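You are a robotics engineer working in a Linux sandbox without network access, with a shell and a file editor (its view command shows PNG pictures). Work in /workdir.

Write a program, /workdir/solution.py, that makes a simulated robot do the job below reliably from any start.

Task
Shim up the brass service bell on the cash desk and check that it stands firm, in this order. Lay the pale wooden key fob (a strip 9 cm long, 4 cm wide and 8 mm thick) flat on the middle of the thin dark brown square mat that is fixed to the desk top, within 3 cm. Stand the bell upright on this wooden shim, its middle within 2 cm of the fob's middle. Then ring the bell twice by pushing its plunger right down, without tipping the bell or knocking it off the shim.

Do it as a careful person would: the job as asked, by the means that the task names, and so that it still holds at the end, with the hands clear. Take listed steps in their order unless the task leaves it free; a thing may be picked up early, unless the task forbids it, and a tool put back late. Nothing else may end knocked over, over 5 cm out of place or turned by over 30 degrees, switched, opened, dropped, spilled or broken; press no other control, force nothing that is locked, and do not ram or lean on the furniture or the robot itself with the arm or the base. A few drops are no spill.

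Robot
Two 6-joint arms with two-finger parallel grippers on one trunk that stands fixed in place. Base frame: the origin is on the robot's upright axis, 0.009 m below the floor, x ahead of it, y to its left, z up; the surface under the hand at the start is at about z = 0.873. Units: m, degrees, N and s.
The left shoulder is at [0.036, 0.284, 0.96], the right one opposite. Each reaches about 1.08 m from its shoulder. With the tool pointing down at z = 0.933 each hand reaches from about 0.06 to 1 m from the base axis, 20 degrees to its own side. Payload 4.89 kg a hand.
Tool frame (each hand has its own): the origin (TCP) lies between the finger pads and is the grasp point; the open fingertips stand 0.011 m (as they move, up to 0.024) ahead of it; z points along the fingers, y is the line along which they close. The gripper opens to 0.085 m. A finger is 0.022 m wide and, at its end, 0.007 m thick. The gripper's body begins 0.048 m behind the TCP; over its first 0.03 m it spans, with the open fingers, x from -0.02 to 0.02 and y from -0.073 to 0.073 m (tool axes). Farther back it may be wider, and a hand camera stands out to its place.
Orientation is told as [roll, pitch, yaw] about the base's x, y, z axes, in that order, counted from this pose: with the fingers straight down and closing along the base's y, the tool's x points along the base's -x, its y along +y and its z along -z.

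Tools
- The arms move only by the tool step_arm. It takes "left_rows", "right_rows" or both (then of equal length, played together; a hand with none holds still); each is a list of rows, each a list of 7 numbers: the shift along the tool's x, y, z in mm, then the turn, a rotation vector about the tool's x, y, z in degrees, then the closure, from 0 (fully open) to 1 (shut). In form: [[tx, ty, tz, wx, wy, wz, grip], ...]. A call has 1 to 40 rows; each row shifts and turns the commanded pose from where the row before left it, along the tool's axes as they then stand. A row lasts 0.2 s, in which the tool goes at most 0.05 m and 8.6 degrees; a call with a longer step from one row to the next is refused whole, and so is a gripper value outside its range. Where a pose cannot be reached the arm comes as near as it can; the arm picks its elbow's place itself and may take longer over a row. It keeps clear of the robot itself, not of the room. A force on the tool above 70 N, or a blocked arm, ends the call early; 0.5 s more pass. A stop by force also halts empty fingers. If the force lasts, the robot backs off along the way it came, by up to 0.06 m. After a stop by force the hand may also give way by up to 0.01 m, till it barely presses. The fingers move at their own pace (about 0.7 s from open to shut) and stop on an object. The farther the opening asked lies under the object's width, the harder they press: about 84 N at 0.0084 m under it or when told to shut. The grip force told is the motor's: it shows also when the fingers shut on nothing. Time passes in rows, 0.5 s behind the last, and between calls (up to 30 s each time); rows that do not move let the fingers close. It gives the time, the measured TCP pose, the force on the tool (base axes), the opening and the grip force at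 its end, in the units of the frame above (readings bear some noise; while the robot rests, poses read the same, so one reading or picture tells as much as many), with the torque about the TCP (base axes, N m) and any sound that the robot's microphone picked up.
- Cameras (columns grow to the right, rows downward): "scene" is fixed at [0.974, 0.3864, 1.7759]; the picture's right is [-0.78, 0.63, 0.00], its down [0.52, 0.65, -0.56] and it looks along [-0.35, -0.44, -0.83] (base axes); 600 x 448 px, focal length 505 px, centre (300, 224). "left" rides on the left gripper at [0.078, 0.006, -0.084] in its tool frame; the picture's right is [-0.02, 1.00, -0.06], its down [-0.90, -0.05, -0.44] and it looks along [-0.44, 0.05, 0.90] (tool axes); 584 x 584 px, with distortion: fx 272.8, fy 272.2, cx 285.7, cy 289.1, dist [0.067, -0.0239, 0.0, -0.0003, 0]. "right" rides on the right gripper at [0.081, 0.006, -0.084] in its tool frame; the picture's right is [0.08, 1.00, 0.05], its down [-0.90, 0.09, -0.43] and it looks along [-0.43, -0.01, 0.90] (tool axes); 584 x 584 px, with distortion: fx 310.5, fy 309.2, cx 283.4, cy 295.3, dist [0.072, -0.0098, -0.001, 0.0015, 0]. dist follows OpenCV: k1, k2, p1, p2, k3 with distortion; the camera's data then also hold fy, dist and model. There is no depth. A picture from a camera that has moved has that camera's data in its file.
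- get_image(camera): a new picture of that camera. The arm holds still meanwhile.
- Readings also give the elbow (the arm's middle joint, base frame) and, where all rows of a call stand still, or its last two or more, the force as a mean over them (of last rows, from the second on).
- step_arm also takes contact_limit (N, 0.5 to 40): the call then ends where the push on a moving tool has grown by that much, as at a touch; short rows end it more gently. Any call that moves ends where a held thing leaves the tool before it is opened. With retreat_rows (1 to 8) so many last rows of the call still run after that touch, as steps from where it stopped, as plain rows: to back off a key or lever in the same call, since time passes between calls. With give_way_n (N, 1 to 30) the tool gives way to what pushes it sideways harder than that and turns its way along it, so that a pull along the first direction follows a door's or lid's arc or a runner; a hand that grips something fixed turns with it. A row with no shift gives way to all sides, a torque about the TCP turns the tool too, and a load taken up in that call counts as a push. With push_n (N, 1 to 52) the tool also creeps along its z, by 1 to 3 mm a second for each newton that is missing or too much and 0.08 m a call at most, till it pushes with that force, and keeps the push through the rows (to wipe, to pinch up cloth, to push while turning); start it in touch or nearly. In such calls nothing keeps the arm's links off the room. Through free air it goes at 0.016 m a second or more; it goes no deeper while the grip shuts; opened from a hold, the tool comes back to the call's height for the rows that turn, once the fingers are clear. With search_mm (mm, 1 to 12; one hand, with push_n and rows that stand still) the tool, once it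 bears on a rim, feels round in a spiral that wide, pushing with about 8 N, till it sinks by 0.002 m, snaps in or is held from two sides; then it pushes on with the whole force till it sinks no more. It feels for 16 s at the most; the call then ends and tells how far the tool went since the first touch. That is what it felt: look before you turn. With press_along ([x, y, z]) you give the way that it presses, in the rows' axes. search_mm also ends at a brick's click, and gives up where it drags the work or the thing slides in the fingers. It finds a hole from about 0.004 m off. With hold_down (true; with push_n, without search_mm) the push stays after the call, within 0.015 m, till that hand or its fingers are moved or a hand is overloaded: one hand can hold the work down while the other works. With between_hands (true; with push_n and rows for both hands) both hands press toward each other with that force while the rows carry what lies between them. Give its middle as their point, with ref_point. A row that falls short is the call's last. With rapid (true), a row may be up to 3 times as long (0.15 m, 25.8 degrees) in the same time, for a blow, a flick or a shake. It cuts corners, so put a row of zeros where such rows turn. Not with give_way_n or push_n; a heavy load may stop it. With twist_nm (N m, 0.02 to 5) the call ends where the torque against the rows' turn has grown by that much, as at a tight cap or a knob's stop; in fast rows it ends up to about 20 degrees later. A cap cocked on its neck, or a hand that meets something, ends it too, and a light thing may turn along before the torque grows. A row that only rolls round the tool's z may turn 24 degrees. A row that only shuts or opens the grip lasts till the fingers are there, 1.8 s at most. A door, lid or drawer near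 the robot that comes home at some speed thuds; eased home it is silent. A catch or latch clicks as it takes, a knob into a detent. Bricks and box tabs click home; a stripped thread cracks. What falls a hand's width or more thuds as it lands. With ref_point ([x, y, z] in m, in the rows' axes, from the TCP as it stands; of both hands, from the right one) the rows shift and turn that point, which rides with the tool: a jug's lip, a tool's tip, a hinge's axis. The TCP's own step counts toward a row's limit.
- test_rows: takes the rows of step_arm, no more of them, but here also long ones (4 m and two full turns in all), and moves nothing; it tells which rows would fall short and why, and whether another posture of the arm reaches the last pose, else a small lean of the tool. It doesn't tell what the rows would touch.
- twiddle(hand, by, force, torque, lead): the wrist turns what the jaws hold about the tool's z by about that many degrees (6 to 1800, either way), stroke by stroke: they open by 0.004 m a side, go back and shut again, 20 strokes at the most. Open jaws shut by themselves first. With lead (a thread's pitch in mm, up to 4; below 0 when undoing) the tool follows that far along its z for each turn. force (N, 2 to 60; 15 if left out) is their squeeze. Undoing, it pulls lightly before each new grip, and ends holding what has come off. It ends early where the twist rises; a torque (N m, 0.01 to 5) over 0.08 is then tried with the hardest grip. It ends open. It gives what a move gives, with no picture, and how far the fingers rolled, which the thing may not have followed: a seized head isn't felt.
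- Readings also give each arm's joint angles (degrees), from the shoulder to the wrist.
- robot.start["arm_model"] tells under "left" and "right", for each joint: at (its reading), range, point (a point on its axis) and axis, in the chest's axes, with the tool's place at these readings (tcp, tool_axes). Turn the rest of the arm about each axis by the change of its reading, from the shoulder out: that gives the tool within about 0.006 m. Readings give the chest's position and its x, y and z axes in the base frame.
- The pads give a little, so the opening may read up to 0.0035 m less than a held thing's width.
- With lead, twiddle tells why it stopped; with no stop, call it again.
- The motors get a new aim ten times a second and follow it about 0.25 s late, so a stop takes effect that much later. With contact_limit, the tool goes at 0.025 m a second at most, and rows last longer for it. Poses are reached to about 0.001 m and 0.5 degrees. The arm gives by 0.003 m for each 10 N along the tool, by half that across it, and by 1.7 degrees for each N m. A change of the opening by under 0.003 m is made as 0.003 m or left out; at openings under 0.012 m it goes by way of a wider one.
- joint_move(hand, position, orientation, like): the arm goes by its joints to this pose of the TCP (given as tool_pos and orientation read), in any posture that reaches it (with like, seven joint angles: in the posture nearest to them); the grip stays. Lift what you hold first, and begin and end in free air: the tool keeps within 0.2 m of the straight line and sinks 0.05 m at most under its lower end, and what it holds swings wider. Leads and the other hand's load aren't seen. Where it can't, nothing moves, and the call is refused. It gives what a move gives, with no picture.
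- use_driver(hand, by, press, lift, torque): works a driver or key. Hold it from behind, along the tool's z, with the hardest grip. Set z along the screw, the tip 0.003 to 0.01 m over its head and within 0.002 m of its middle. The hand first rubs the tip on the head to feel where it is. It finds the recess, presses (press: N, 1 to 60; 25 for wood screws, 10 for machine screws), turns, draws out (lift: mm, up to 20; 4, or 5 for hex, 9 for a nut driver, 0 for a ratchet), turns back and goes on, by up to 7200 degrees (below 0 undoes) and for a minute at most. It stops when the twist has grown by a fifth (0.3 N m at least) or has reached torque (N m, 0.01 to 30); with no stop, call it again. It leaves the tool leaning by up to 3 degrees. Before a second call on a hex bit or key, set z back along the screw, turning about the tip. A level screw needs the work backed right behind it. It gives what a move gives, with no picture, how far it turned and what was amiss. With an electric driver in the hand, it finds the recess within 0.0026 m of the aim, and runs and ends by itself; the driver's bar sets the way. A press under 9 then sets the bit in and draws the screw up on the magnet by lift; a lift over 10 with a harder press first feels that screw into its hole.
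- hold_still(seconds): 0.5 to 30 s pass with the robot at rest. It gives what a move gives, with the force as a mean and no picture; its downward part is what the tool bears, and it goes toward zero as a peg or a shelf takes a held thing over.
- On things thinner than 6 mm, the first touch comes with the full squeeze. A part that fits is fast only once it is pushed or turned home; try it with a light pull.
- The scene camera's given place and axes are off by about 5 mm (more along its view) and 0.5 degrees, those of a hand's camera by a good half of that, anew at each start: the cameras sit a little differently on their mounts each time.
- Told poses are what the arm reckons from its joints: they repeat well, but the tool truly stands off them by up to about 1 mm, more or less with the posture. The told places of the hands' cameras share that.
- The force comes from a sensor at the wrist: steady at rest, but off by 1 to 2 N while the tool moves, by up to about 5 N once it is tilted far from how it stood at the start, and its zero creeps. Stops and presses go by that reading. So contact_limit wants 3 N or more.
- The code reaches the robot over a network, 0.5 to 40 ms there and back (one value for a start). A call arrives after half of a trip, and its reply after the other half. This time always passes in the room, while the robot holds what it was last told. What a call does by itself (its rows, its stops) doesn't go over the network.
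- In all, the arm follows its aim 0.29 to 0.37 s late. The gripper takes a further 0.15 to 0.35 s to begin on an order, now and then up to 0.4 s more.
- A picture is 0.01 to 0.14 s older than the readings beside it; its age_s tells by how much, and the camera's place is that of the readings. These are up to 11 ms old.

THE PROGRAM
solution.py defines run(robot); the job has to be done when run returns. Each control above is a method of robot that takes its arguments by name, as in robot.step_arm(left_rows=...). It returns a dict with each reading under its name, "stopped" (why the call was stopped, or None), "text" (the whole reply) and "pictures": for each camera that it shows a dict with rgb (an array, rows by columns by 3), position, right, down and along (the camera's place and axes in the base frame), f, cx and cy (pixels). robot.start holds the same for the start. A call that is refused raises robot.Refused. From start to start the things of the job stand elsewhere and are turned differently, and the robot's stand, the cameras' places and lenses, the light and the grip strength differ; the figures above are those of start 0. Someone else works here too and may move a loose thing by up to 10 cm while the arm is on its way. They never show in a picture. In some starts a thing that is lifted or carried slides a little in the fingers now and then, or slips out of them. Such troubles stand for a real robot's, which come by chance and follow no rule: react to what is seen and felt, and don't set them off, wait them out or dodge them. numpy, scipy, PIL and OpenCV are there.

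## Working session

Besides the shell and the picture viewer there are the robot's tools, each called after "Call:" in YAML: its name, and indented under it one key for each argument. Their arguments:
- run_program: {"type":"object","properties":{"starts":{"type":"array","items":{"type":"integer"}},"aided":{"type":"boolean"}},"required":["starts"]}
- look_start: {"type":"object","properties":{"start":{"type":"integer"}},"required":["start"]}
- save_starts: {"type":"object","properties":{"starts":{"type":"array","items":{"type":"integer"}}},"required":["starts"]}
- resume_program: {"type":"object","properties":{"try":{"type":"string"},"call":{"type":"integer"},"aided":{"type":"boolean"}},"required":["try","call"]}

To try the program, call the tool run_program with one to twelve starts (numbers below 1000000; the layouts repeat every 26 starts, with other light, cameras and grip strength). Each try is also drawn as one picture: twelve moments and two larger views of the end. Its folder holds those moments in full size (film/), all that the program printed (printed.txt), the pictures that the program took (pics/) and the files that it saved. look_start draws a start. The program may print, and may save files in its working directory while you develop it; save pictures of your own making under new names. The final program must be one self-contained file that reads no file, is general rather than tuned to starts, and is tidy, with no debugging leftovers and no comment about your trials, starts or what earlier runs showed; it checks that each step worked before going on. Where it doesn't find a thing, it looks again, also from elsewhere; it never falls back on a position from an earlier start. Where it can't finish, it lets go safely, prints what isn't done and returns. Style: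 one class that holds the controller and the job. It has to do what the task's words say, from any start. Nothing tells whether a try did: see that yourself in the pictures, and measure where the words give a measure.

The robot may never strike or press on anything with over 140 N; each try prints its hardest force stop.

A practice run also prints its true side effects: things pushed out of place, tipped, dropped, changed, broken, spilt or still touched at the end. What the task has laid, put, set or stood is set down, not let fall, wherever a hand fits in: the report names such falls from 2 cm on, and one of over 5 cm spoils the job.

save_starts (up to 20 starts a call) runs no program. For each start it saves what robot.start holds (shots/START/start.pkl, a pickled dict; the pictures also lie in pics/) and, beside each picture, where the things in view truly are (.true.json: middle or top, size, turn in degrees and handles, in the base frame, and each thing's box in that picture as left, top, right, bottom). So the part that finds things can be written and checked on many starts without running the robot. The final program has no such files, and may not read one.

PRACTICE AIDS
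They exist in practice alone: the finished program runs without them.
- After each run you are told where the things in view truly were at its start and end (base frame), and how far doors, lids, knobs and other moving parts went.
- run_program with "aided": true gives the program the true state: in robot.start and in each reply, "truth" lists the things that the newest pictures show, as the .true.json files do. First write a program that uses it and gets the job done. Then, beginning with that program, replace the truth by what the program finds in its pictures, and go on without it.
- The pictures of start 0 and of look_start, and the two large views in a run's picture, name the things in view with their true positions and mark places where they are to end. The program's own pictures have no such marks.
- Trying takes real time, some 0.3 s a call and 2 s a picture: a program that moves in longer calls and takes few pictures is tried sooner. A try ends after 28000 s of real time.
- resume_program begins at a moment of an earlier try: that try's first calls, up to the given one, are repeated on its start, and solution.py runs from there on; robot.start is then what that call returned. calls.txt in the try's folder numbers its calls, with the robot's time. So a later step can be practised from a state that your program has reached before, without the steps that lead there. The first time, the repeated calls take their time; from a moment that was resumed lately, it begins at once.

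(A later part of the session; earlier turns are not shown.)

```bash
cd /workdir/dev; ls; cat build.sh; cat p_head.py p_cam.py
```

```text
base.py
bells.png
build.sh
debug.py
e1.py
e2.py
e3.py
kin.py
kin_part.py
m0.png
m12.png
m6.png
mont.py
off.py
p_cam.py
p_find.py
p_head.py
p_job.py
p_map.py
p_move.py
show.png
show.py
sol.py
t1.py
t2.py
t3.py
t4.py
t5.py
t6.py
cd /workdir/dev; cat p_head.py p_cam.py p_find.py p_map.py p_move.py p_job.py > sol.py
if [ "$1" = final ]; then cp sol.py ../solution.py; else cat sol.py debug.py > ../solution.py; fi
python3 -m py_compile ../solution.py; rm -rf ../__pycache__
"""Lay the key fob on the mat, stand the service bell on it and ring the bell twice.

The mat lies beyond the reach of a hand that points straight down, so the hand
works leaning outward with its camera on top. A pose is [x, y, z, heading, lean]:
the TCP, the compass direction in which the fingers lean, and by how much.
Lengths are in metres, angles in degrees and forces in newtons.
"""
from itertools import combinations, product
from types import SimpleNamespace

import cv2
import numpy as np
from scipy import ndimage
from scipy.optimize import least_squares
from scipy.spatial.transform import Rotation

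UP = np.array([0.0, 0.0, 1.0])
SIDE = {"left": 1, "right": -1}
JAW_OPEN = 0.085
FINGER_HALF_WIDTH = 0.011
ARM_GIVE = np.array([0.00015, 0.00015, 0.0003])  # per newton, along the tool's axes
ROLL_LIMIT = 171.0
TRAVEL_HEIGHT = 0.14

WORK_MIDDLE, WORK_HALF = (0.76, 0.0), 0.46  # the square before the robot that is searched
MAP_SPACING = 0.003
# The left hand's x, y, heading and lean for waiting and for looking; mirrored for the right.
PARK = (0.32, 0.6, -150.0, 0.0)
LOOKOUTS = ((0.58, 0.3, -95.0, 30.0), (0.5, 0.1, -55.0, 30.0), (0.72, 0.12, -30.0, 45.0))
# How far the scene, left and right cameras may sit off their told poses (metres and radians).
MOUNT_PLAY = np.outer([1.0, 0.6, 0.6], [0.005, 0.005, 0.008, 0.009, 0.009, 0.009])
PRINT_HEIGHT = 0.001  # most marks on the desk are on cards and labels

MAT_THICKNESS = 0.002
FOB_THICKNESS = 0.008
SLAB_SIZES = {"mat": np.outer(np.arange(0.142, 0.18, 0.006), [1, 1]),
              "fob": np.outer([0.92, 0.99, 1.06], [0.09, 0.04])}
LEVEL = {"mat": MAT_THICKNESS, "fob": FOB_THICKNESS, "bell": 0.0}
BELL_RADII = (0.0365, 0.0395, 0.0425)
# The bell in units of its radius: (radius, height) along its profile, and its plunger's top.
BELL_PROFILE = np.array([(1.0, 0.0), (1.0, 0.13), (0.94, 0.33), (0.87, 0.52), (0.76, 0.71),
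                         (0.62, 0.86), (0.45, 0.98), (0.22, 1.07)])
PLUNGER_TOP = 1.36
PLUNGER_TRAVEL = 0.003

FOB_TOLERANCE = 0.022
BELL_TOLERANCE = 0.011
RING_FORCE, RING_FORCE_LIMIT = 12.0, 52.0
RINGS = 2
MAX_MISHAPS = 10


def way(heading):
    """Level unit vector(s) of a heading."""
    angle = np.radians(heading)
    return np.stack([np.cos(angle), np.sin(angle), np.zeros_like(angle)], -1)


def apart(a, b):
    """Level distance between two places."""
    return np.hypot(a[0] - b[0], a[1] - b[1])


def moved(pose, shift):
    return np.r_[pose[:3] + shift, pose[3:]]


def tool_axes(heading, lean):
    """The tool's x, y and z axes as columns."""
    cos, sin = np.cos(np.radians(lean)), np.sin(np.radians(lean))
    ahead = way(heading)
    return np.stack([cos * ahead + sin * UP, way(heading - 90.0), sin * ahead - cos * UP], 1)


def fingertip(width):
    """How far the fingertips stand ahead of the TCP; they swing forward as they shut."""
    return np.sqrt(0.06 ** 2 - (width / 2 - 0.005) ** 2) - 0.0356


def tip_pose(point, heading, lean, width):
    """The pose that puts the lowest edge of the leaning fingertips at a point."""
    tip = tool_axes(heading, lean) @ [-FINGER_HALF_WIDTH, 0.0, fingertip(width)]
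    return np.r_[point - tip, heading, lean]


def hand_boxes(width):
    """Boxes (low corner, high corner) in tool axes that enclose fingers, links and body."""
    jaw, tip = width / 2, fingertip(width)
    half = [(0.011, jaw, jaw + 0.009, tip - 0.02, tip),
            (0.011, jaw, jaw + 0.016, tip - 0.045, tip - 0.02),
            (0.015, max(jaw - 0.004, 0.0), jaw + 0.031, tip - 0.07, tip - 0.045),
            (0.02, 0.0, 0.073, -0.1, -0.058),
            (0.038, 0.0, 0.045, -0.16, -0.078)]
    boxes = [((-x, y0, z0), (x, y1, z1)) for x, y0, y1, z0, z1 in half]
    boxes += [((-x, -y1, z0), (x, -y0, z1)) for x, y0, y1, z0, z1 in half]
    return np.array(boxes)


def hand_points(width):
    """Points in tool axes that fill the hand."""
    return np.concatenate([
        list(product(*(np.linspace(a, b, int((b - a) / 0.014) + 2) for a, b in zip(low, high))))
        for low, high in hand_boxes(width)])


def blur(image, sigma):
    return cv2.GaussianBlur(image, (0, 0), sigma)


class BellShimmer:
    """Sees the desk, drives the arms and does the job. A step that fails raises RuntimeError."""

    def __init__(self, robot):
        self.robot = robot
        self.reading = robot.start
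        self.arms = {hand: self.measure_arm(hand) for hand in SIDE}
        self.arm = self.arms["left"]  # the one at work
        self.lookout_height = min(arm.pose[2] for arm in self.arms.values())
        self.mounts = {camera: np.zeros(6) for camera in ("scene", "left", "right")}
        self.desk = None
        self.desk_felt = False
        self.overview = []
        self.clutter = None
        self.first_seen, self.things = {}, {}
        self.held = None
        self.bad_grips = []
        self.fob_laid = self.bell_stood = False
        self.rings = self.dumb_strokes = 0

    # ------------------------------------------------------------------ cameras

    def make_view(self, camera, picture):
        """A picture in log colours, with its camera and the pixels that the hand leaves free."""
        view = SimpleNamespace(
            camera=camera, place=np.array(picture["position"], float),
            axes=np.array([picture[k] for k in ("right", "down", "along")], float).T,
            focal=(picture["f"], picture.get("fy", picture["f"])),
            centre=(picture["cx"], picture["cy"]), dist=picture.get("dist", np.zeros(5)),
            image=np.log(np.asarray(picture["rgb"], np.float32) + 12))
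        view.free = np.zeros(view.image.shape[:2], np.uint8)
        view.free[2:-2, 2:-2] = 1
        if camera in SIDE:
            place, axes = self.measured(camera)
            for low, high in hand_boxes(self.reading[camera + "_width"]):
                corners = np.array(list(product(*zip(low - 0.002, high + 0.002))))
                pixels = self.project(view, place + corners @ axes.T)
                cv2.fillConvexPoly(view.free, cv2.convexHull(pixels.astype(np.int32)), 0)
        return view

    def look(self, camera=None):
        camera = camera or self.arm.hand
        return self.make_view(camera, self.robot.get_image(camera=camera)["pictures"][camera])

    def eye(self, view):
        """The camera's place and axes, corrected for how it sits on its mount."""
        mount = self.mounts[view.camera]
        return view.place + view.axes @ mount[:3], view.axes @ cv2.Rodrigues(mount[3:])[0]

    def project(self, view, points):
        place, axes = self.eye(view)
        local = (points - place) @ axes
        depth = np.maximum(local[..., 2], 0.005)
        x, y = local[..., 0] / depth, local[..., 1] / depth
        k1, k2, p1, p2, k3 = view.dist
        r2 = np.minimum(x * x + y * y, 3.0)
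        gain = 1 + r2 * (k1 + r2 * (k2 + r2 * k3)) + np.clip(2 * (p1 * y + p2 * x), -0.1, 0.1)
        pixels = np.stack([x * gain + p2 * r2, y * gain + p1 * r2], -1) * view.focal + view.centre
        return np.clip(pixels, -8000, 8000).astype(np.float32)

    def sample(self, view, points, spacing=0.0):
        """Colours at a 2-D array of points that lie `spacing` apart, and which are in sight."""
        pixels = self.project(view, points)
        stride = spacing * view.focal[0] / abs(view.place[2] - points[0, 0, 2])
        image = blur(view.image, 0.4 * stride) if stride > 1 else view.image
        return (cv2.remap(image, pixels, None, cv2.INTER_LINEAR, borderMode=cv2.BORDER_REPLICATE),
                cv2.remap(view.free, pixels, None, cv2.INTER_NEAREST) > 0)

    @staticmethod
    def grid(middle, half, spacing):
        """A level square of points around a middle; rows run along x, columns along y."""
        steps = np.arange(-round(half / spacing), round(half / spacing) + 1) * spacing
        x, y = np.meshgrid(steps, steps, indexing="ij")
        return np.stack([x, y, np.zeros_like(x)], -1) + middle

    def texture(self, view, points, spacing):
        """The fine pattern that a view shows on a grid, and where it is in sight."""
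        colours, seen = self.sample(view, points, spacing)
        grey = colours.mean(2)
        return blur(grey, 0.7) - blur(grey, 2.5), ndimage.binary_erosion(seen, iterations=2)

    def find_desk(self, views, heights):
        """The height at which the views' patterns agree best."""
        scores = []
        for height in heights:
            points = self.grid([*WORK_MIDDLE, height], WORK_HALF, 0.005)
            patterns = [np.tanh(pattern / 0.08) * seen
                        for pattern, seen in (self.texture(v, points, 0.005) for v in views)]
            scores.append((sum(patterns) ** 2).sum() / sum((p ** 2).sum() for p in patterns))
        return heights[int(np.argmax(scores))]

    def calibrate(self, views):
        """Refine the camera mounts, and an unfelt desk height, from marks that are seen twice."""
        spacing, half, slack = 0.00125, 12, 12
        points = self.grid([*WORK_MIDDLE, self.desk], WORK_HALF, spacing)
        flats = [self.texture(view, points, spacing) for view in views]
        whole = [ndimage.minimum_filter(seen, 2 * half + 1) for _, seen in flats]
        inner = np.zeros(points.shape[:2], bool)
        inner[half + slack:-half - slack, half + slack:-half - slack] = True
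        pairs = []
        for i, j in combinations(range(len(views)), 2):
            shared = (whole[i] & whole[j] & inner).astype(np.uint8)
            marks = cv2.goodFeaturesToTrack(flats[i][0], 80, 0.002, 12, mask=shared, blockSize=7)
            spots = []
            for col, row in [] if marks is None else marks[:, 0].astype(int):
                patch, field = (flats[k][0][row - r:row + r + 1, col - r:col + r + 1]
                                for k, r in ((i, half), (j, half + slack)))
                shift = self.match(patch, field)
                if shift is not None:
                    spots.append([points[row, col], points[row, col] + [*shift * spacing, 0]])
            if spots:
                pairs.append([(views[k], (seen - self.eye(views[k])[0]) @ self.eye(views[k])[1])
                              for k, seen in zip((i, j), np.swapaxes(spots, 0, 1))])

        def misses(values, noise):
            self.mounts = dict(zip(self.mounts, values[1:].reshape(3, 6) * MOUNT_PLAY))
            self.desk = points[0, 0, 2] + (0.0 if self.desk_felt else 0.01 * values[0])
            errors = [values]
            for pair in pairs:
                hits = []
                for view, rays in pair:
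                    place, axes = self.eye(view)
                    rays = rays @ axes.T
                    hits.append(place + rays * (self.desk + PRINT_HEIGHT - place[2]) / rays[:, 2:])
                gaps = (hits[0] - hits[1])[:, :2] / noise
                size = (gaps ** 2).sum(1, keepdims=True)
                errors.append((gaps / np.sqrt(1 + size / 4)).ravel())
            return np.concatenate(errors)

        values = np.r_[0.0, (np.array(list(self.mounts.values())) / MOUNT_PLAY).ravel()]
        for noise in (0.004, 0.0015, 0.0006, 0.0004):
            values = least_squares(misses, values, args=(noise,), max_nfev=25).x
        misses(values, 1.0)

    @staticmethod
    def match(patch, field):
        """Where a patch lies in a field, in cells from its middle; None if it isn't there."""
        fit = cv2.matchTemplate(field, patch, cv2.TM_CCOEFF_NORMED)
        row, col = np.unravel_index(fit.argmax(), fit.shape)
        if fit.max() < 0.75 or min(row, col) == 0 or max(row, col) == len(fit) - 1:
            return None
        fine = [(a - c) / (2 * (a - 2 * b + c) - 1e-9)
                for a, b, c in (fit[row - 1:row + 2, col], fit[row, col - 1:col + 2])]
        return np.array([row, col]) + fine - len(fit) // 2
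```

```bash
cd /workdir/dev; cat p_find.py p_map.py
```

```text
    # ------------------------------------------------------------------ finding things

    @staticmethod
    def make_thing(kind, place, heading, size, slant=(0.0, 0.0)):
        """A slab by the middle of its top, length and width; the bell by its foot and radius."""
        return SimpleNamespace(kind=kind, place=np.array(place, float), heading=heading,
                               size=np.array(size, float), slant=np.array(slant, float))

    def slopes(self, view, points, spacing):
        """Colour gradients along x and y on a grid (zero where hidden), and what is in sight."""
        colours, seen = self.sample(view, points, spacing)
        seen = ndimage.binary_erosion(seen, iterations=2)
        return np.stack(np.gradient(blur(colours, 1.0), axis=(0, 1))) * seen[..., None], seen

    @staticmethod
    def peaks(score, count):
        cells = np.argwhere((score == ndimage.maximum_filter(score, 11)) & (score > 0))
        return sorted(map(tuple, cells), key=lambda cell: -score[cell])[:count]

    def guess_slabs(self, kind, views, middle, half):
        """Places where four straight edges enclose a rectangle the size of the mat or the fob."""
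        spacing = 0.002
        points = self.grid(middle, half + 0.08, spacing)
        sizes = SLAB_SIZES[kind]
        slopes, seen = zip(*(self.slopes(view, points, spacing) for view in views))
        slope = sum(slopes) / np.maximum(sum(seen), 0.6 * len(views))[..., None].astype(np.float32)
        count = len(points)
        best, shape = np.zeros((count, count)), np.zeros((count, count, 3))

        def edge_strength(along, length):
            """Edges with the slab to their left and to their right; the likelier shading counts more."""
            reach = int(0.4 * length / spacing)
            line = np.zeros((2 * reach + 1, 2 * reach + 1), np.float32)
            cells = np.round(reach + np.outer(np.linspace(-reach, reach, 200), along[:2])).astype(int)
            np.add.at(line, tuple(cells.T), 1 / 200)
            leftward = cv2.filter2D(slope[1] * along[0] - slope[0] * along[1], -1, line)
            strength = np.tanh(np.linalg.norm(leftward, axis=2) / 0.07)
            shading = np.tanh(leftward[..., 0] / 0.02) * (0.4 if kind == "fob" else -0.4)
            return strength * (1 + shading), strength * (1 - shading)

        def shifted(image, offset):
            move = np.float32([[1, 0, -offset[1] / spacing], [0, 1, -offset[0] / spacing]])
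            return cv2.warpAffine(image, move, (count, count))

        for heading in np.arange(0.0, 90, 3) if kind == "mat" else np.arange(0.0, 180, 6):
            along, across = way(heading).astype(np.float32), way(heading + 90).astype(np.float32)
            sides, ends = edge_strength(along, sizes[0, 0]), edge_strength(across, sizes[0, 1])
            for length, width in sizes:
                score = (shifted(sides[0], -across * width / 2) * shifted(sides[1], across * width / 2)
                         * shifted(ends[0], along * length / 2) * shifted(ends[1], -along * length / 2))
                shape[score > best] = heading, length, width
                best = np.maximum(best, score)
        busy = blur(np.linalg.norm(slope, axis=(0, 3)), 0.15 * sizes[0, 1] / spacing)
        return [self.make_thing(kind, points[cell], shape[cell][0], shape[cell][1:])
                for cell in self.peaks(best / (busy + 0.02), 16)]

    def guess_bells(self, views, middle, half):
        """Places where edges run round the outline that a bell would have in each view."""
        spacing = 0.002
        points = self.grid(middle, half + 0.08, spacing)
        places = points[::2, ::2].astype(np.float32)
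        votes, voters = np.zeros((2, len(BELL_RADII), *places.shape[:2]))
        for view in views:
            slope, seen = self.slopes(view, points, spacing)
            offset = places - self.eye(view)[0]
            for normal in way(np.arange(0.0, 360, 15)).astype(np.float32):
                square = np.linalg.norm(slope[0] * normal[0] + slope[1] * normal[1], axis=2)
                askew = np.linalg.norm(slope[0] * normal[1] - slope[1] * normal[0], axis=2)
                edge = np.dstack([np.maximum(square - 2 * askew, 0) / (square + 0.05), seen])
                for k, radius in enumerate(BELL_RADII):
                    reach = self.bell_shadow(radius, offset @ normal, -offset[0, 0, 2]).max(0)
                    cells = (places + reach[..., None] * normal - points[0, 0]) / spacing
                    found = cv2.remap(edge, cells[..., 1::-1].astype(np.float32), None, cv2.INTER_LINEAR)
                    votes[k] += found[..., 0]
                    voters[k] += found[..., 1]
        score = votes / (voters + 10)
        return [self.make_thing("bell", places[cell], 0.0, [BELL_RADII[score.argmax(0)[cell]]])
                for cell in self.peaks(score.max(0), 6)]

    @staticmethod
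    def bell_shadow(radius, aside, height):
        """For each ring of the bell, how far from its axis it hides the desk from an eye."""
        return np.array([(aside + r) * height / (height - z) - aside for r, z in BELL_PROFILE * radius])

    def outline(self, thing, view):
        """Points on a thing's outline as a view would show it, and their outward normals."""
        if thing.kind == "bell":
            normals = way(np.arange(0.0, 360, 7.5))
            offset = thing.place - self.eye(view)[0]
            ring = self.bell_shadow(thing.size[0], normals @ offset, -offset[2]).argmax(0)
            radius, height = (BELL_PROFILE[ring] * thing.size[0]).T
            return thing.place + normals * radius[:, None] + UP * height[:, None], normals
        side = np.repeat(np.arange(4), 12)
        normals = way(thing.heading + 90.0 * side)
        out = thing.size[side % 2] / 2
        aside = np.tile(np.linspace(-0.41, 0.41, 12), 4) * thing.size[1 - side % 2]
        offsets = normals * out[:, None] + np.cross(UP, normals) * aside[:, None]
        offsets[:, 2] = offsets[:, :2] @ thing.slant
        return thing.place + offsets, normals

    def edges(self, thing, view, reach):
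        """Planes through the eye that touch the edges found within `reach` of the outline.

        Their normals are scaled so that distances from them come out in pixels.
        """
        points, normals = self.outline(thing, view)
        eye = self.eye(view)[0]
        pixel = np.linalg.norm(thing.place - eye) / view.focal[0]
        reach = max(reach, 2.5 * pixel)
        offsets = np.arange(-reach - 2 * pixel, reach + 2 * pixel, pixel / 4)
        tangents = np.cross(UP, normals)
        rays = points[:, None] + normals[:, None] * offsets[:, None]
        strips = [self.sample(view, rays + tangents[:, None] * pixel * k) for k in (-2, -1, 0, 1, 2)]
        colours, seen = np.mean([s[0] for s in strips], 0), strips[2][1].all(1)
        steep = np.linalg.norm(ndimage.gaussian_filter1d(colours, 3, axis=1, order=1), axis=2) * 4
        crests = steep * (steep == ndimage.maximum_filter1d(steep, 5, axis=1)) * (abs(offsets) < reach)
        best = np.arange(len(points)), (crests * np.exp(-(offsets / reach) ** 2)).argmax(1)
        planes = np.cross(rays[best] - eye, tangents)
        planes /= np.linalg.norm(planes, axis=1, keepdims=True) * max(pixel, 0.0007)
        return SimpleNamespace(view=view, eye=eye, planes=planes, seen=seen,
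                               found=seen & (crests[best] > 0.015))

    def fit(self, guess, views, reach=0.006, free_height=False):
        """Fit a thing's outline to the edges in the views; its support is the share that fits."""
        def varied(values):
            return self.make_thing(
                guess.kind, guess.place + values[:3] * [1e-3, 1e-3, 2e-3 * free_height],
                guess.heading + values[3], guess.size + values[6:] * 1e-3,
                guess.slant + values[4:6] * 0.01 * free_height)

        def gaps(thing, edges):
            return ((self.outline(thing, edges.view)[0] - edges.eye) * edges.planes).sum(1)

        def misses(values):
            thing = varied(values)
            return np.concatenate([0.05 * values] + [gaps(thing, e)[e.found] for e in sightings])

        values = np.zeros(6 + len(guess.size))
        for share in (1.0, 0.6, 0.4):
            sightings = [self.edges(varied(values), view, reach * share) for view in views]
            sightings = [e for e in sightings if e.seen.mean() > 0.4]
            values = least_squares(misses, values, loss="cauchy", f_scale=0.7, max_nfev=12).x
        thing = varied(values)
        shares = [(e.found & (abs(gaps(thing, e)) < 1)).sum() / e.seen.sum() for e in sightings]
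        thing.views = [e.view for e, share in zip(sightings, shares) if share > 0.55]
        thing.support = np.mean(sorted(shares)[len(shares) // 3:]) if shares else 0.0
        return thing

    def traits(self, thing, view):
        """How much lighter and warmer than the desk a thing looks, how two-toned and patterned."""
        points, normals = self.outline(thing, view)
        middle = points.mean(0)
        rings = middle + (points - middle) * np.linspace(0.04, 0.85, 20)[:, None, None]
        outside = points + normals * np.linspace(0.007, 0.016, 4)[:, None, None]
        face, core, border, around, desk = (
            np.median(colours[seen] if seen.any() else colours[0], 0)
            for colours, seen in (self.sample(view, part) for part in (
                rings, rings[:11], rings[13:], outside, self.grid(thing.place, 0.15, 0.01))))
        colours, seen = self.sample(view, rings)
        ripple = abs(colours[4:] - 2 * colours[2:-2] + colours[:-4]).mean(2) * (seen[4:] & seen[:-4])
        return ((face - around).mean(), (face - desk) @ [1, 0, -1],
                np.linalg.norm(core - border), np.percentile(ripple, 96))

    def is_likely(self, thing):
        """Whether a fitted outline has the size and the looks of its kind."""
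        if not thing.views or thing.support < 0.6:
            return False
        light, warmth, two_tone, pattern = np.median([self.traits(thing, v) for v in thing.views], 0)
        flaw = {"mat": two_tone, "fob": pattern, "bell": 0.0}[thing.kind]
        thing.merit = thing.support ** 2 * (len(thing.views) + 1) / (flaw + 0.05)
        if thing.kind == "bell":
            return 0.034 < thing.size[0] < 0.046 and warmth > -0.3 and light < 0.4 and pattern > 0.15
        length, width = thing.size
        if thing.kind == "mat":
            return (0.135 < length < 0.185 and abs(length - width) < 0.008 and thing.support > 0.8
                    and light < 0.02 and two_tone < 0.08)
        return (0.075 < length < 0.104 and 0.031 < width < 0.047 and light > -0.02
                and abs(warmth) < 0.5 and two_tone < 0.15 and pattern < 0.13)

    def is_another(self, thing):
        """Whether a match is a look-alike: of another size, or lying there since the survey."""
        first = self.first_seen.get(thing.kind)
        if first is None or apart(first.place, thing.place) < 0.02:
            return False
        if abs(thing.size / first.size - 1).max() > 0.12:
            return True
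        before = self.fit(thing, self.overview, reach=0.003)
        return before.support > 0.8 and apart(before.place, thing.place) < 0.004

    def find(self, kind, views, middle=WORK_MIDDLE, half=WORK_HALF, rests=(0.0,)):
        """The best match near a place, resting at one of these heights over the desk, or None."""
        for rest in rests:
            level = [*middle[:2], self.desk + LEVEL[kind] + rest]
            guesses = (self.guess_bells(views, level, half) if kind == "bell"
                       else self.guess_slabs(kind, views, level, half))
            fits = [self.fit(guess, views, free_height=len(rests) > 1) for guess in guesses]
            likely = [thing for thing in fits if self.is_likely(thing) and not self.is_another(thing)]
            if likely:
                return max(likely, key=lambda thing: thing.merit)
        return None

    def confirm(self, thing, view):
        """The thing as one view shows it at or close by its known place, or None."""
        seen = self.fit(thing, [view], reach=0.005)
        if seen.support > 0.75 and abs(seen.size - thing.size).max() < 0.004 and self.is_likely(seen):
            return seen
        rest = thing.place[2] - self.desk - LEVEL[thing.kind]
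        return self.find(thing.kind, [view], thing.place, 0.03, [rest])

    # ------------------------------------------------------------------ obstacles

    def map_clutter(self, views):
        """Heights of whatever stands on the desk: where the views agree above its level."""
        heights = np.arange(-0.008, 0.105, 0.004)
        points = self.grid([*WORK_MIDDLE, self.desk], WORK_HALF, MAP_SPACING)
        agreement = []
        for height in heights:
            total = energy = count = 0
            for view in views:
                colours, seen = self.sample(view, points + UP * height, MAP_SPACING)
                seen = ndimage.binary_erosion(seen, iterations=2)
                pattern = np.tanh((colours - blur(colours, 2.0)) / 0.15) * seen[..., None]
                total, energy, count = total + pattern, energy + (pattern ** 2).sum(2), count + seen
            shared = blur((total ** 2).sum(2) - energy, 1.5) * (count > 2)
            agreement.append(shared / blur((count - 1) * (energy + 0.02 * count) + 0.3, 1.5))
        agreement = np.array(agreement)
        height, sure = heights[agreement.argmax(0)], agreement.max(0)
        height *= (height > 0.01) & (height < heights[-1]) & (sure > np.maximum(agreement[2] + 0.1, 0.27))
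        height = ndimage.median_filter(height, 3)
        labels, count = ndimage.label(height > 0)
        height *= ndimage.sum(sure - 0.27, labels, np.arange(count + 1))[labels] > 6
        for thing in self.things.values():
            offset = points - thing.place
            if thing.kind == "bell":
                height[np.hypot(offset[..., 0], offset[..., 1]) < thing.size[0] + 0.005] = 0
            else:
                local = offset @ way(thing.heading + np.array([0.0, 90.0])).T
                height[(abs(local) < thing.size / 2 + 0.005).all(2)] = 0
        return height

    def obstacles(self, with_bell):
        """The clutter's heights, tight and with a margin, and the bell's too if it is in the way."""
        height = self.clutter
        if with_bell:
            bell = self.things["bell"]
            points = self.grid([*WORK_MIDDLE, bell.place[2]], WORK_HALF, MAP_SPACING)
            out = np.linalg.norm(points - bell.place, axis=2)
            height = np.maximum(height, PLUNGER_TOP * np.sqrt(np.maximum(bell.size[0] ** 2 - out ** 2, 0)))
        return height, ndimage.maximum_filter(height + 0.012 * (height > 0), 9)

    def intrusion(self, points, obstacles):
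        """A cost for how deep points lie in the obstacles or in the margin around them."""
        cells = np.round((points[:, :2] - WORK_MIDDLE) / MAP_SPACING).astype(int) + len(self.clutter) // 2
        cells = tuple(np.clip(cells, 0, len(self.clutter) - 1).T)
        over = np.maximum(points[:, 2] - self.desk, 0.002)
        tight, roomy = (np.clip((height[cells] - over) / 0.01, 0, 1).sum() for height in obstacles)
        return 6 * np.sqrt(tight) + 0.7 * np.sqrt(roomy)

    def crowding(self, arm, poses, hand, obstacles):
        """The worst intrusion of the hand's points in any of the poses; endless if out of reach."""
        if not all(self.reaches(arm, pose) for pose in poses):
            return np.inf
        return max(self.intrusion(pose[:3] + hand @ tool_axes(*pose[3:]).T, obstacles) for pose in poses)
```

```bash
cd /workdir/dev; cat p_move.py; cat debug.py
```

```text
    # ------------------------------------------------------------------ arms

    def measured(self, hand):
        """The TCP's place and the tool's axes as last read."""
        turn = Rotation.from_euler("xyz", self.reading[hand + "_orientation"], degrees=True)
        return np.array(self.reading[hand + "_tool_pos"]), turn.as_matrix() * [-1, 1, -1]

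    def sensed(self, name):
        return np.array(self.reading[f"{self.arm.hand}_{name}"])

    def measure_arm(self, hand):
        """An arm's dimensions, and the pose and opening that it is told to keep."""
        model = self.reading["arm_model"][hand]
        points, turns = np.array(model["point"]), np.array(model["axis"])
        place, axes = self.measured(hand)
        heading = self.reading[hand + "_orientation"][2] - 180.0 * SIDE[hand]
        return SimpleNamespace(
            hand=hand, side=SIDE[hand], shoulder=points[0] + self.reading["chest position"],
            length=sum(np.linalg.norm(np.cross(points[b] - points[a], turns[1]))
                       for a, b in ((1, 3), (3, 4))),
            offset=abs((points[5] - points[0]) @ turns[1]),
            link=abs((points[6] - points[5]) @ turns[5]),
            tool=abs((model["tcp"] - points[5]) @ turns[6]),
            pose=np.r_[place, heading, 0.0], axes=axes, opening=JAW_OPEN)

    @staticmethod
    def posture(arm, pose):
        """How much further the arm could stretch in a pose, and its wrist's roll there."""
        axes = tool_axes(*pose[3:])
        wrist = pose[:3] - arm.tool * axes[:, 2] - arm.shoulder
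        skew = np.arcsin(min(arm.offset / np.hypot(*wrist[:2]), 1.0))
        bearing = np.degrees(np.arctan2(wrist[1], wrist[0]) + arm.side * skew)
        across = way(bearing + 90.0)
        link = np.cross(axes[:, 2], across)
        link /= np.linalg.norm(link)
        spare = arm.length - np.linalg.norm(wrist - arm.link * link + arm.side * arm.offset * across)
        turn = np.degrees(np.arctan2(link @ axes[:, 1], link @ axes[:, 0]))
        turn += 360 * np.round((pose[3] - bearing - turn) / 360)
        return spare, 180 + arm.side * turn

    def reaches(self, arm, pose):
        """Whether an arm can take a pose and rise a little from it."""
        spare, roll = self.posture(arm, moved(pose, 0.025 * UP))
        return spare > 0.008 and abs(roll) < ROLL_LIMIT

    def drawn_in(self, pose):
        """A pose, moved toward the shoulder if the arm is too short for it."""
        inward = (self.arm.shoulder - pose[:3]) * [1, 1, 0] / apart(self.arm.shoulder, pose)
        for _ in range(5):
            pose = moved(pose, inward * max(0.004 - self.posture(self.arm, pose)[0], 0.0))
        return pose

    def move(self, *goals, pace=0.04, rest=0, **options):
        """Go through poses in straight lines. Returns whether the robot stopped on the way."""
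        arm, path = self.arm, [self.arm.pose]
        for goal in goals:
            change = goal - path[-1]
            count = max(np.linalg.norm(change[:3]) / pace, np.linalg.norm(change[3:]) / 6, 1)
            path += map(self.drawn_in, np.linspace(path[-1], goal, int(np.ceil(count)) + 1)[1:])
        rows, closure = [], float(1 - arm.opening / JAW_OPEN)
        for before, pose in zip(path, path[1:]):
            turn = Rotation.from_matrix(arm.axes.T @ tool_axes(*pose[3:])).as_rotvec(degrees=True)
            shift = pose[:3] - before[:3]
            parts = int(max(np.linalg.norm(shift) / 0.048, np.linalg.norm(turn) / 8)) + 1
            for _ in range(parts):
                rows.append((np.r_[shift @ arm.axes * 1000, turn] / parts).tolist() + [closure])
                arm.axes = arm.axes @ Rotation.from_rotvec(turn / parts, degrees=True).as_matrix()
        arm.pose = path[-1]
        rows += [[0.0] * 6 + [closure]] * rest
        for first in range(0, len(rows), 40):
            self.reading = self.robot.step_arm(**{arm.hand + "_rows": rows[first:first + 40]}, **options)
            short = "out of reach" in self.reading["text"]
            if short or self.reading["stopped"]:
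                self.adopt_pose()
                self.check_hold()
                if short:
                    raise RuntimeError("the arm fell short of a pose")
                if "contact_limit" not in options:
                    raise RuntimeError("the arm was " + self.reading["stopped"])
                return True
        self.check_hold()
        return False

    def adopt_pose(self):
        """Go on from where the hand is rather than from where it was sent."""
        place, axes = self.measured(self.arm.hand)
        heading = np.degrees(np.arctan2(axes[0, 1], -axes[1, 1]))
        base, *_, roll = self.sensed("joint angles")
        heading += 360 * np.round((self.arm.side * (roll - base - 180) - heading) / 360)
        lean = np.degrees(np.arctan2(axes[2, 0], -axes[2, 2]))
        self.arm.pose, self.arm.axes = np.r_[place, heading, lean], axes

    def shift(self, offset, **options):
        return self.move(moved(self.arm.pose, offset), **options)

    def set_jaws(self, opening):
        if opening != self.arm.opening:
            self.arm.opening = opening
            self.move(rest=2)

    def check_hold(self):
        """Notice when the held thing has left the fingers; it then lies about under them."""
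        if self.held and (self.sensed("width") < self.held.width * 0.6 or self.sensed("finger_force") < 4):
            thing, self.held = self.things[self.held.kind], None
            thing.place[:2] = self.arm.pose[:2]
            raise RuntimeError(f"the {thing.kind} slipped out of the fingers")

    def aloft(self, pose, height=TRAVEL_HEIGHT):
        return moved(pose, UP * (self.desk + height - pose[2]))

    def rise(self):
        if self.arm.pose[2] < self.desk + TRAVEL_HEIGHT - 0.002:
            self.move(self.aloft(self.arm.pose), pace=0.02)

    def travel(self, goal, pace=0.04):
        """Go over the things on the desk to a pose aloft, more upright during a wide turn."""
        self.rise()
        vias = []
        if abs(goal[3] - self.arm.pose[3]) > 170:
            middle = (self.arm.pose + goal)[:3] / 2
            middle[0] = min(middle[0], WORK_MIDDLE[0] - 0.1)
            vias = [np.r_[middle, pose[3], min(pose[4], 15.0)] for pose in (self.arm.pose, goal)]
        self.move(*vias, goal, pace=pace, rest=1)

    def go_to_post(self, post):
        x, y, heading, lean = post
        self.move(np.array([x, y * self.arm.side, self.lookout_height, heading * self.arm.side, lean]), rest=1)

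    def park(self):
        """Take the working arm out of the other's way."""
        if abs(self.arm.pose[3]) < 60:
            self.go_to_post(LOOKOUTS[0])
        self.go_to_post(PARK)

    def use(self, arm):
        if arm is not self.arm:
            self.park()
            self.arm = arm
            self.go_to_post(LOOKOUTS[0])

    def tour(self):
        """Pictures of the whole desk from the working hand."""
        views = []
        for post in LOOKOUTS:
            self.go_to_post(post)
            views.append(self.look())
        return views


import pickle as _pk, time as _time
np.set_printoptions(precision=4, suppress=True, linewidth=200)
_LOG = open('log.txt', 'w')
def _log(*a):
    _LOG.write(' '.join(map(str, a)) + '\n'); _LOG.flush()
_print = print
def print(*a):
    _log('!!', *a); _print(*a)
_N = {'mat': 'label deactivator pad', 'fob': 'wooden key fob', 'bell': 'service bell'}
class _Robot:
    def __init__(s, r):
        s.r = r; s.start = r.start; s.Refused = r.Refused; s.T = {}; s.n = 0; s.calls = 0; s.last = r.start; s.upd(r.start)
        _pk.dump(r.start, open('start.pkl', 'wb'))
    def upd(s, r):
        tr = r.get('truth')
        if isinstance(tr, dict): tr = tr.get('things')
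        for t in tr or []: s.T[t['name']] = t
    def step_arm(s, **k):
        r = s.last = s.r.step_arm(**k); s.upd(r); s.calls += 1; h = 'left' if 'left_rows' in k else 'right'
        extra = [l[:150] for l in r['text'].split('\n') if not l.startswith(('left_', 'right_', 'chest', 'time_s', 'left joints', 'right joints'))]
        tr = [(n[0], s.T[m]['centre'], s.T[m]['tilt']) for n, m in _N.items() if n != 'mat' and m in s.T]
        _log(f"  c{s.calls} t{r['time_s']} {h[0]} n{len(k[h + '_rows'])}", r[h + '_tool_pos'], np.round(s.job.arm.pose[3:]), 'F', r[h + '_force'], 'w', r[h + '_width'], r[h + '_finger_force'], 'q', r[h + '_joint angles'][3::3], *tr, s.T.get('service bell plunger', {}).get('now', ''), *extra)
        return r
    def get_image(s, camera):
        r = s.r.get_image(camera=camera); s.upd(r); s.calls += 1
        _pk.dump(dict(pic=r['pictures'][camera], cam=camera, T=s.T, tag='', desk=s.job.desk, mounts=s.job.mounts, read={k: v for k, v in s.last.items() if k not in ('pictures', 'truth')}), open(f'v{s.n:02d}.pkl', 'wb'))
        _log(f'  c{s.calls} pic v{s.n:02d}', camera); s.n += 1
        return r
class _Debug(BellShimmer):
    def _say(s, what, kind, t):
        if t is None: return _log(what, kind, 'NONE')
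        T = s.robot.T.get(_N[kind]); e = ''
        if T: e = np.round((t.place - (T['top'] if kind == 'mat' else [*T['centre'][:2], T['foot_top_z'][kind == 'fob']])) * 1000, 1)
        _log(what, kind, t.place, round(float(t.heading)), np.round(t.size * 1000, 1), f's{t.support:.2f} n{len(t.views)}', np.round(np.median([s.traits(t, v) for v in t.views], 0), 2), 'err', e)
    def find(s, kind, *a, **k):
        t = super().find(kind, *a, **k); s._say('find', kind, t); return t
    def confirm(s, th, *a, **k):
        t = super().confirm(th, *a, **k); s._say('confirm', th.kind, t); return t
    def calibrate(s, v):
        super().calibrate(v); _log('cal', round(s.desk, 4), *[np.round(m * 1000, 1) for m in s.mounts.values()])
        _pk.dump((s.desk, s.mounts), open('cal.p', 'wb'))
    def map_clutter(s, v):
        c = super().map_clutter(v); np.save('clutter.npy', c.astype(np.float16)); return c
    def cheapest(s, plans, kind):
        p = BellShimmer.cheapest(plans, kind)
        _log('plan', kind, p.arm.hand, {k: np.round(v[-1] if k == 'poses' else v, 3).tolist() for k, v in vars(p).items() if k != 'arm'}); return p
def run(robot):
    r = _Robot(robot); r.job = _Debug(r); r.job.run(); _log('cpu', _time.process_time())
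```

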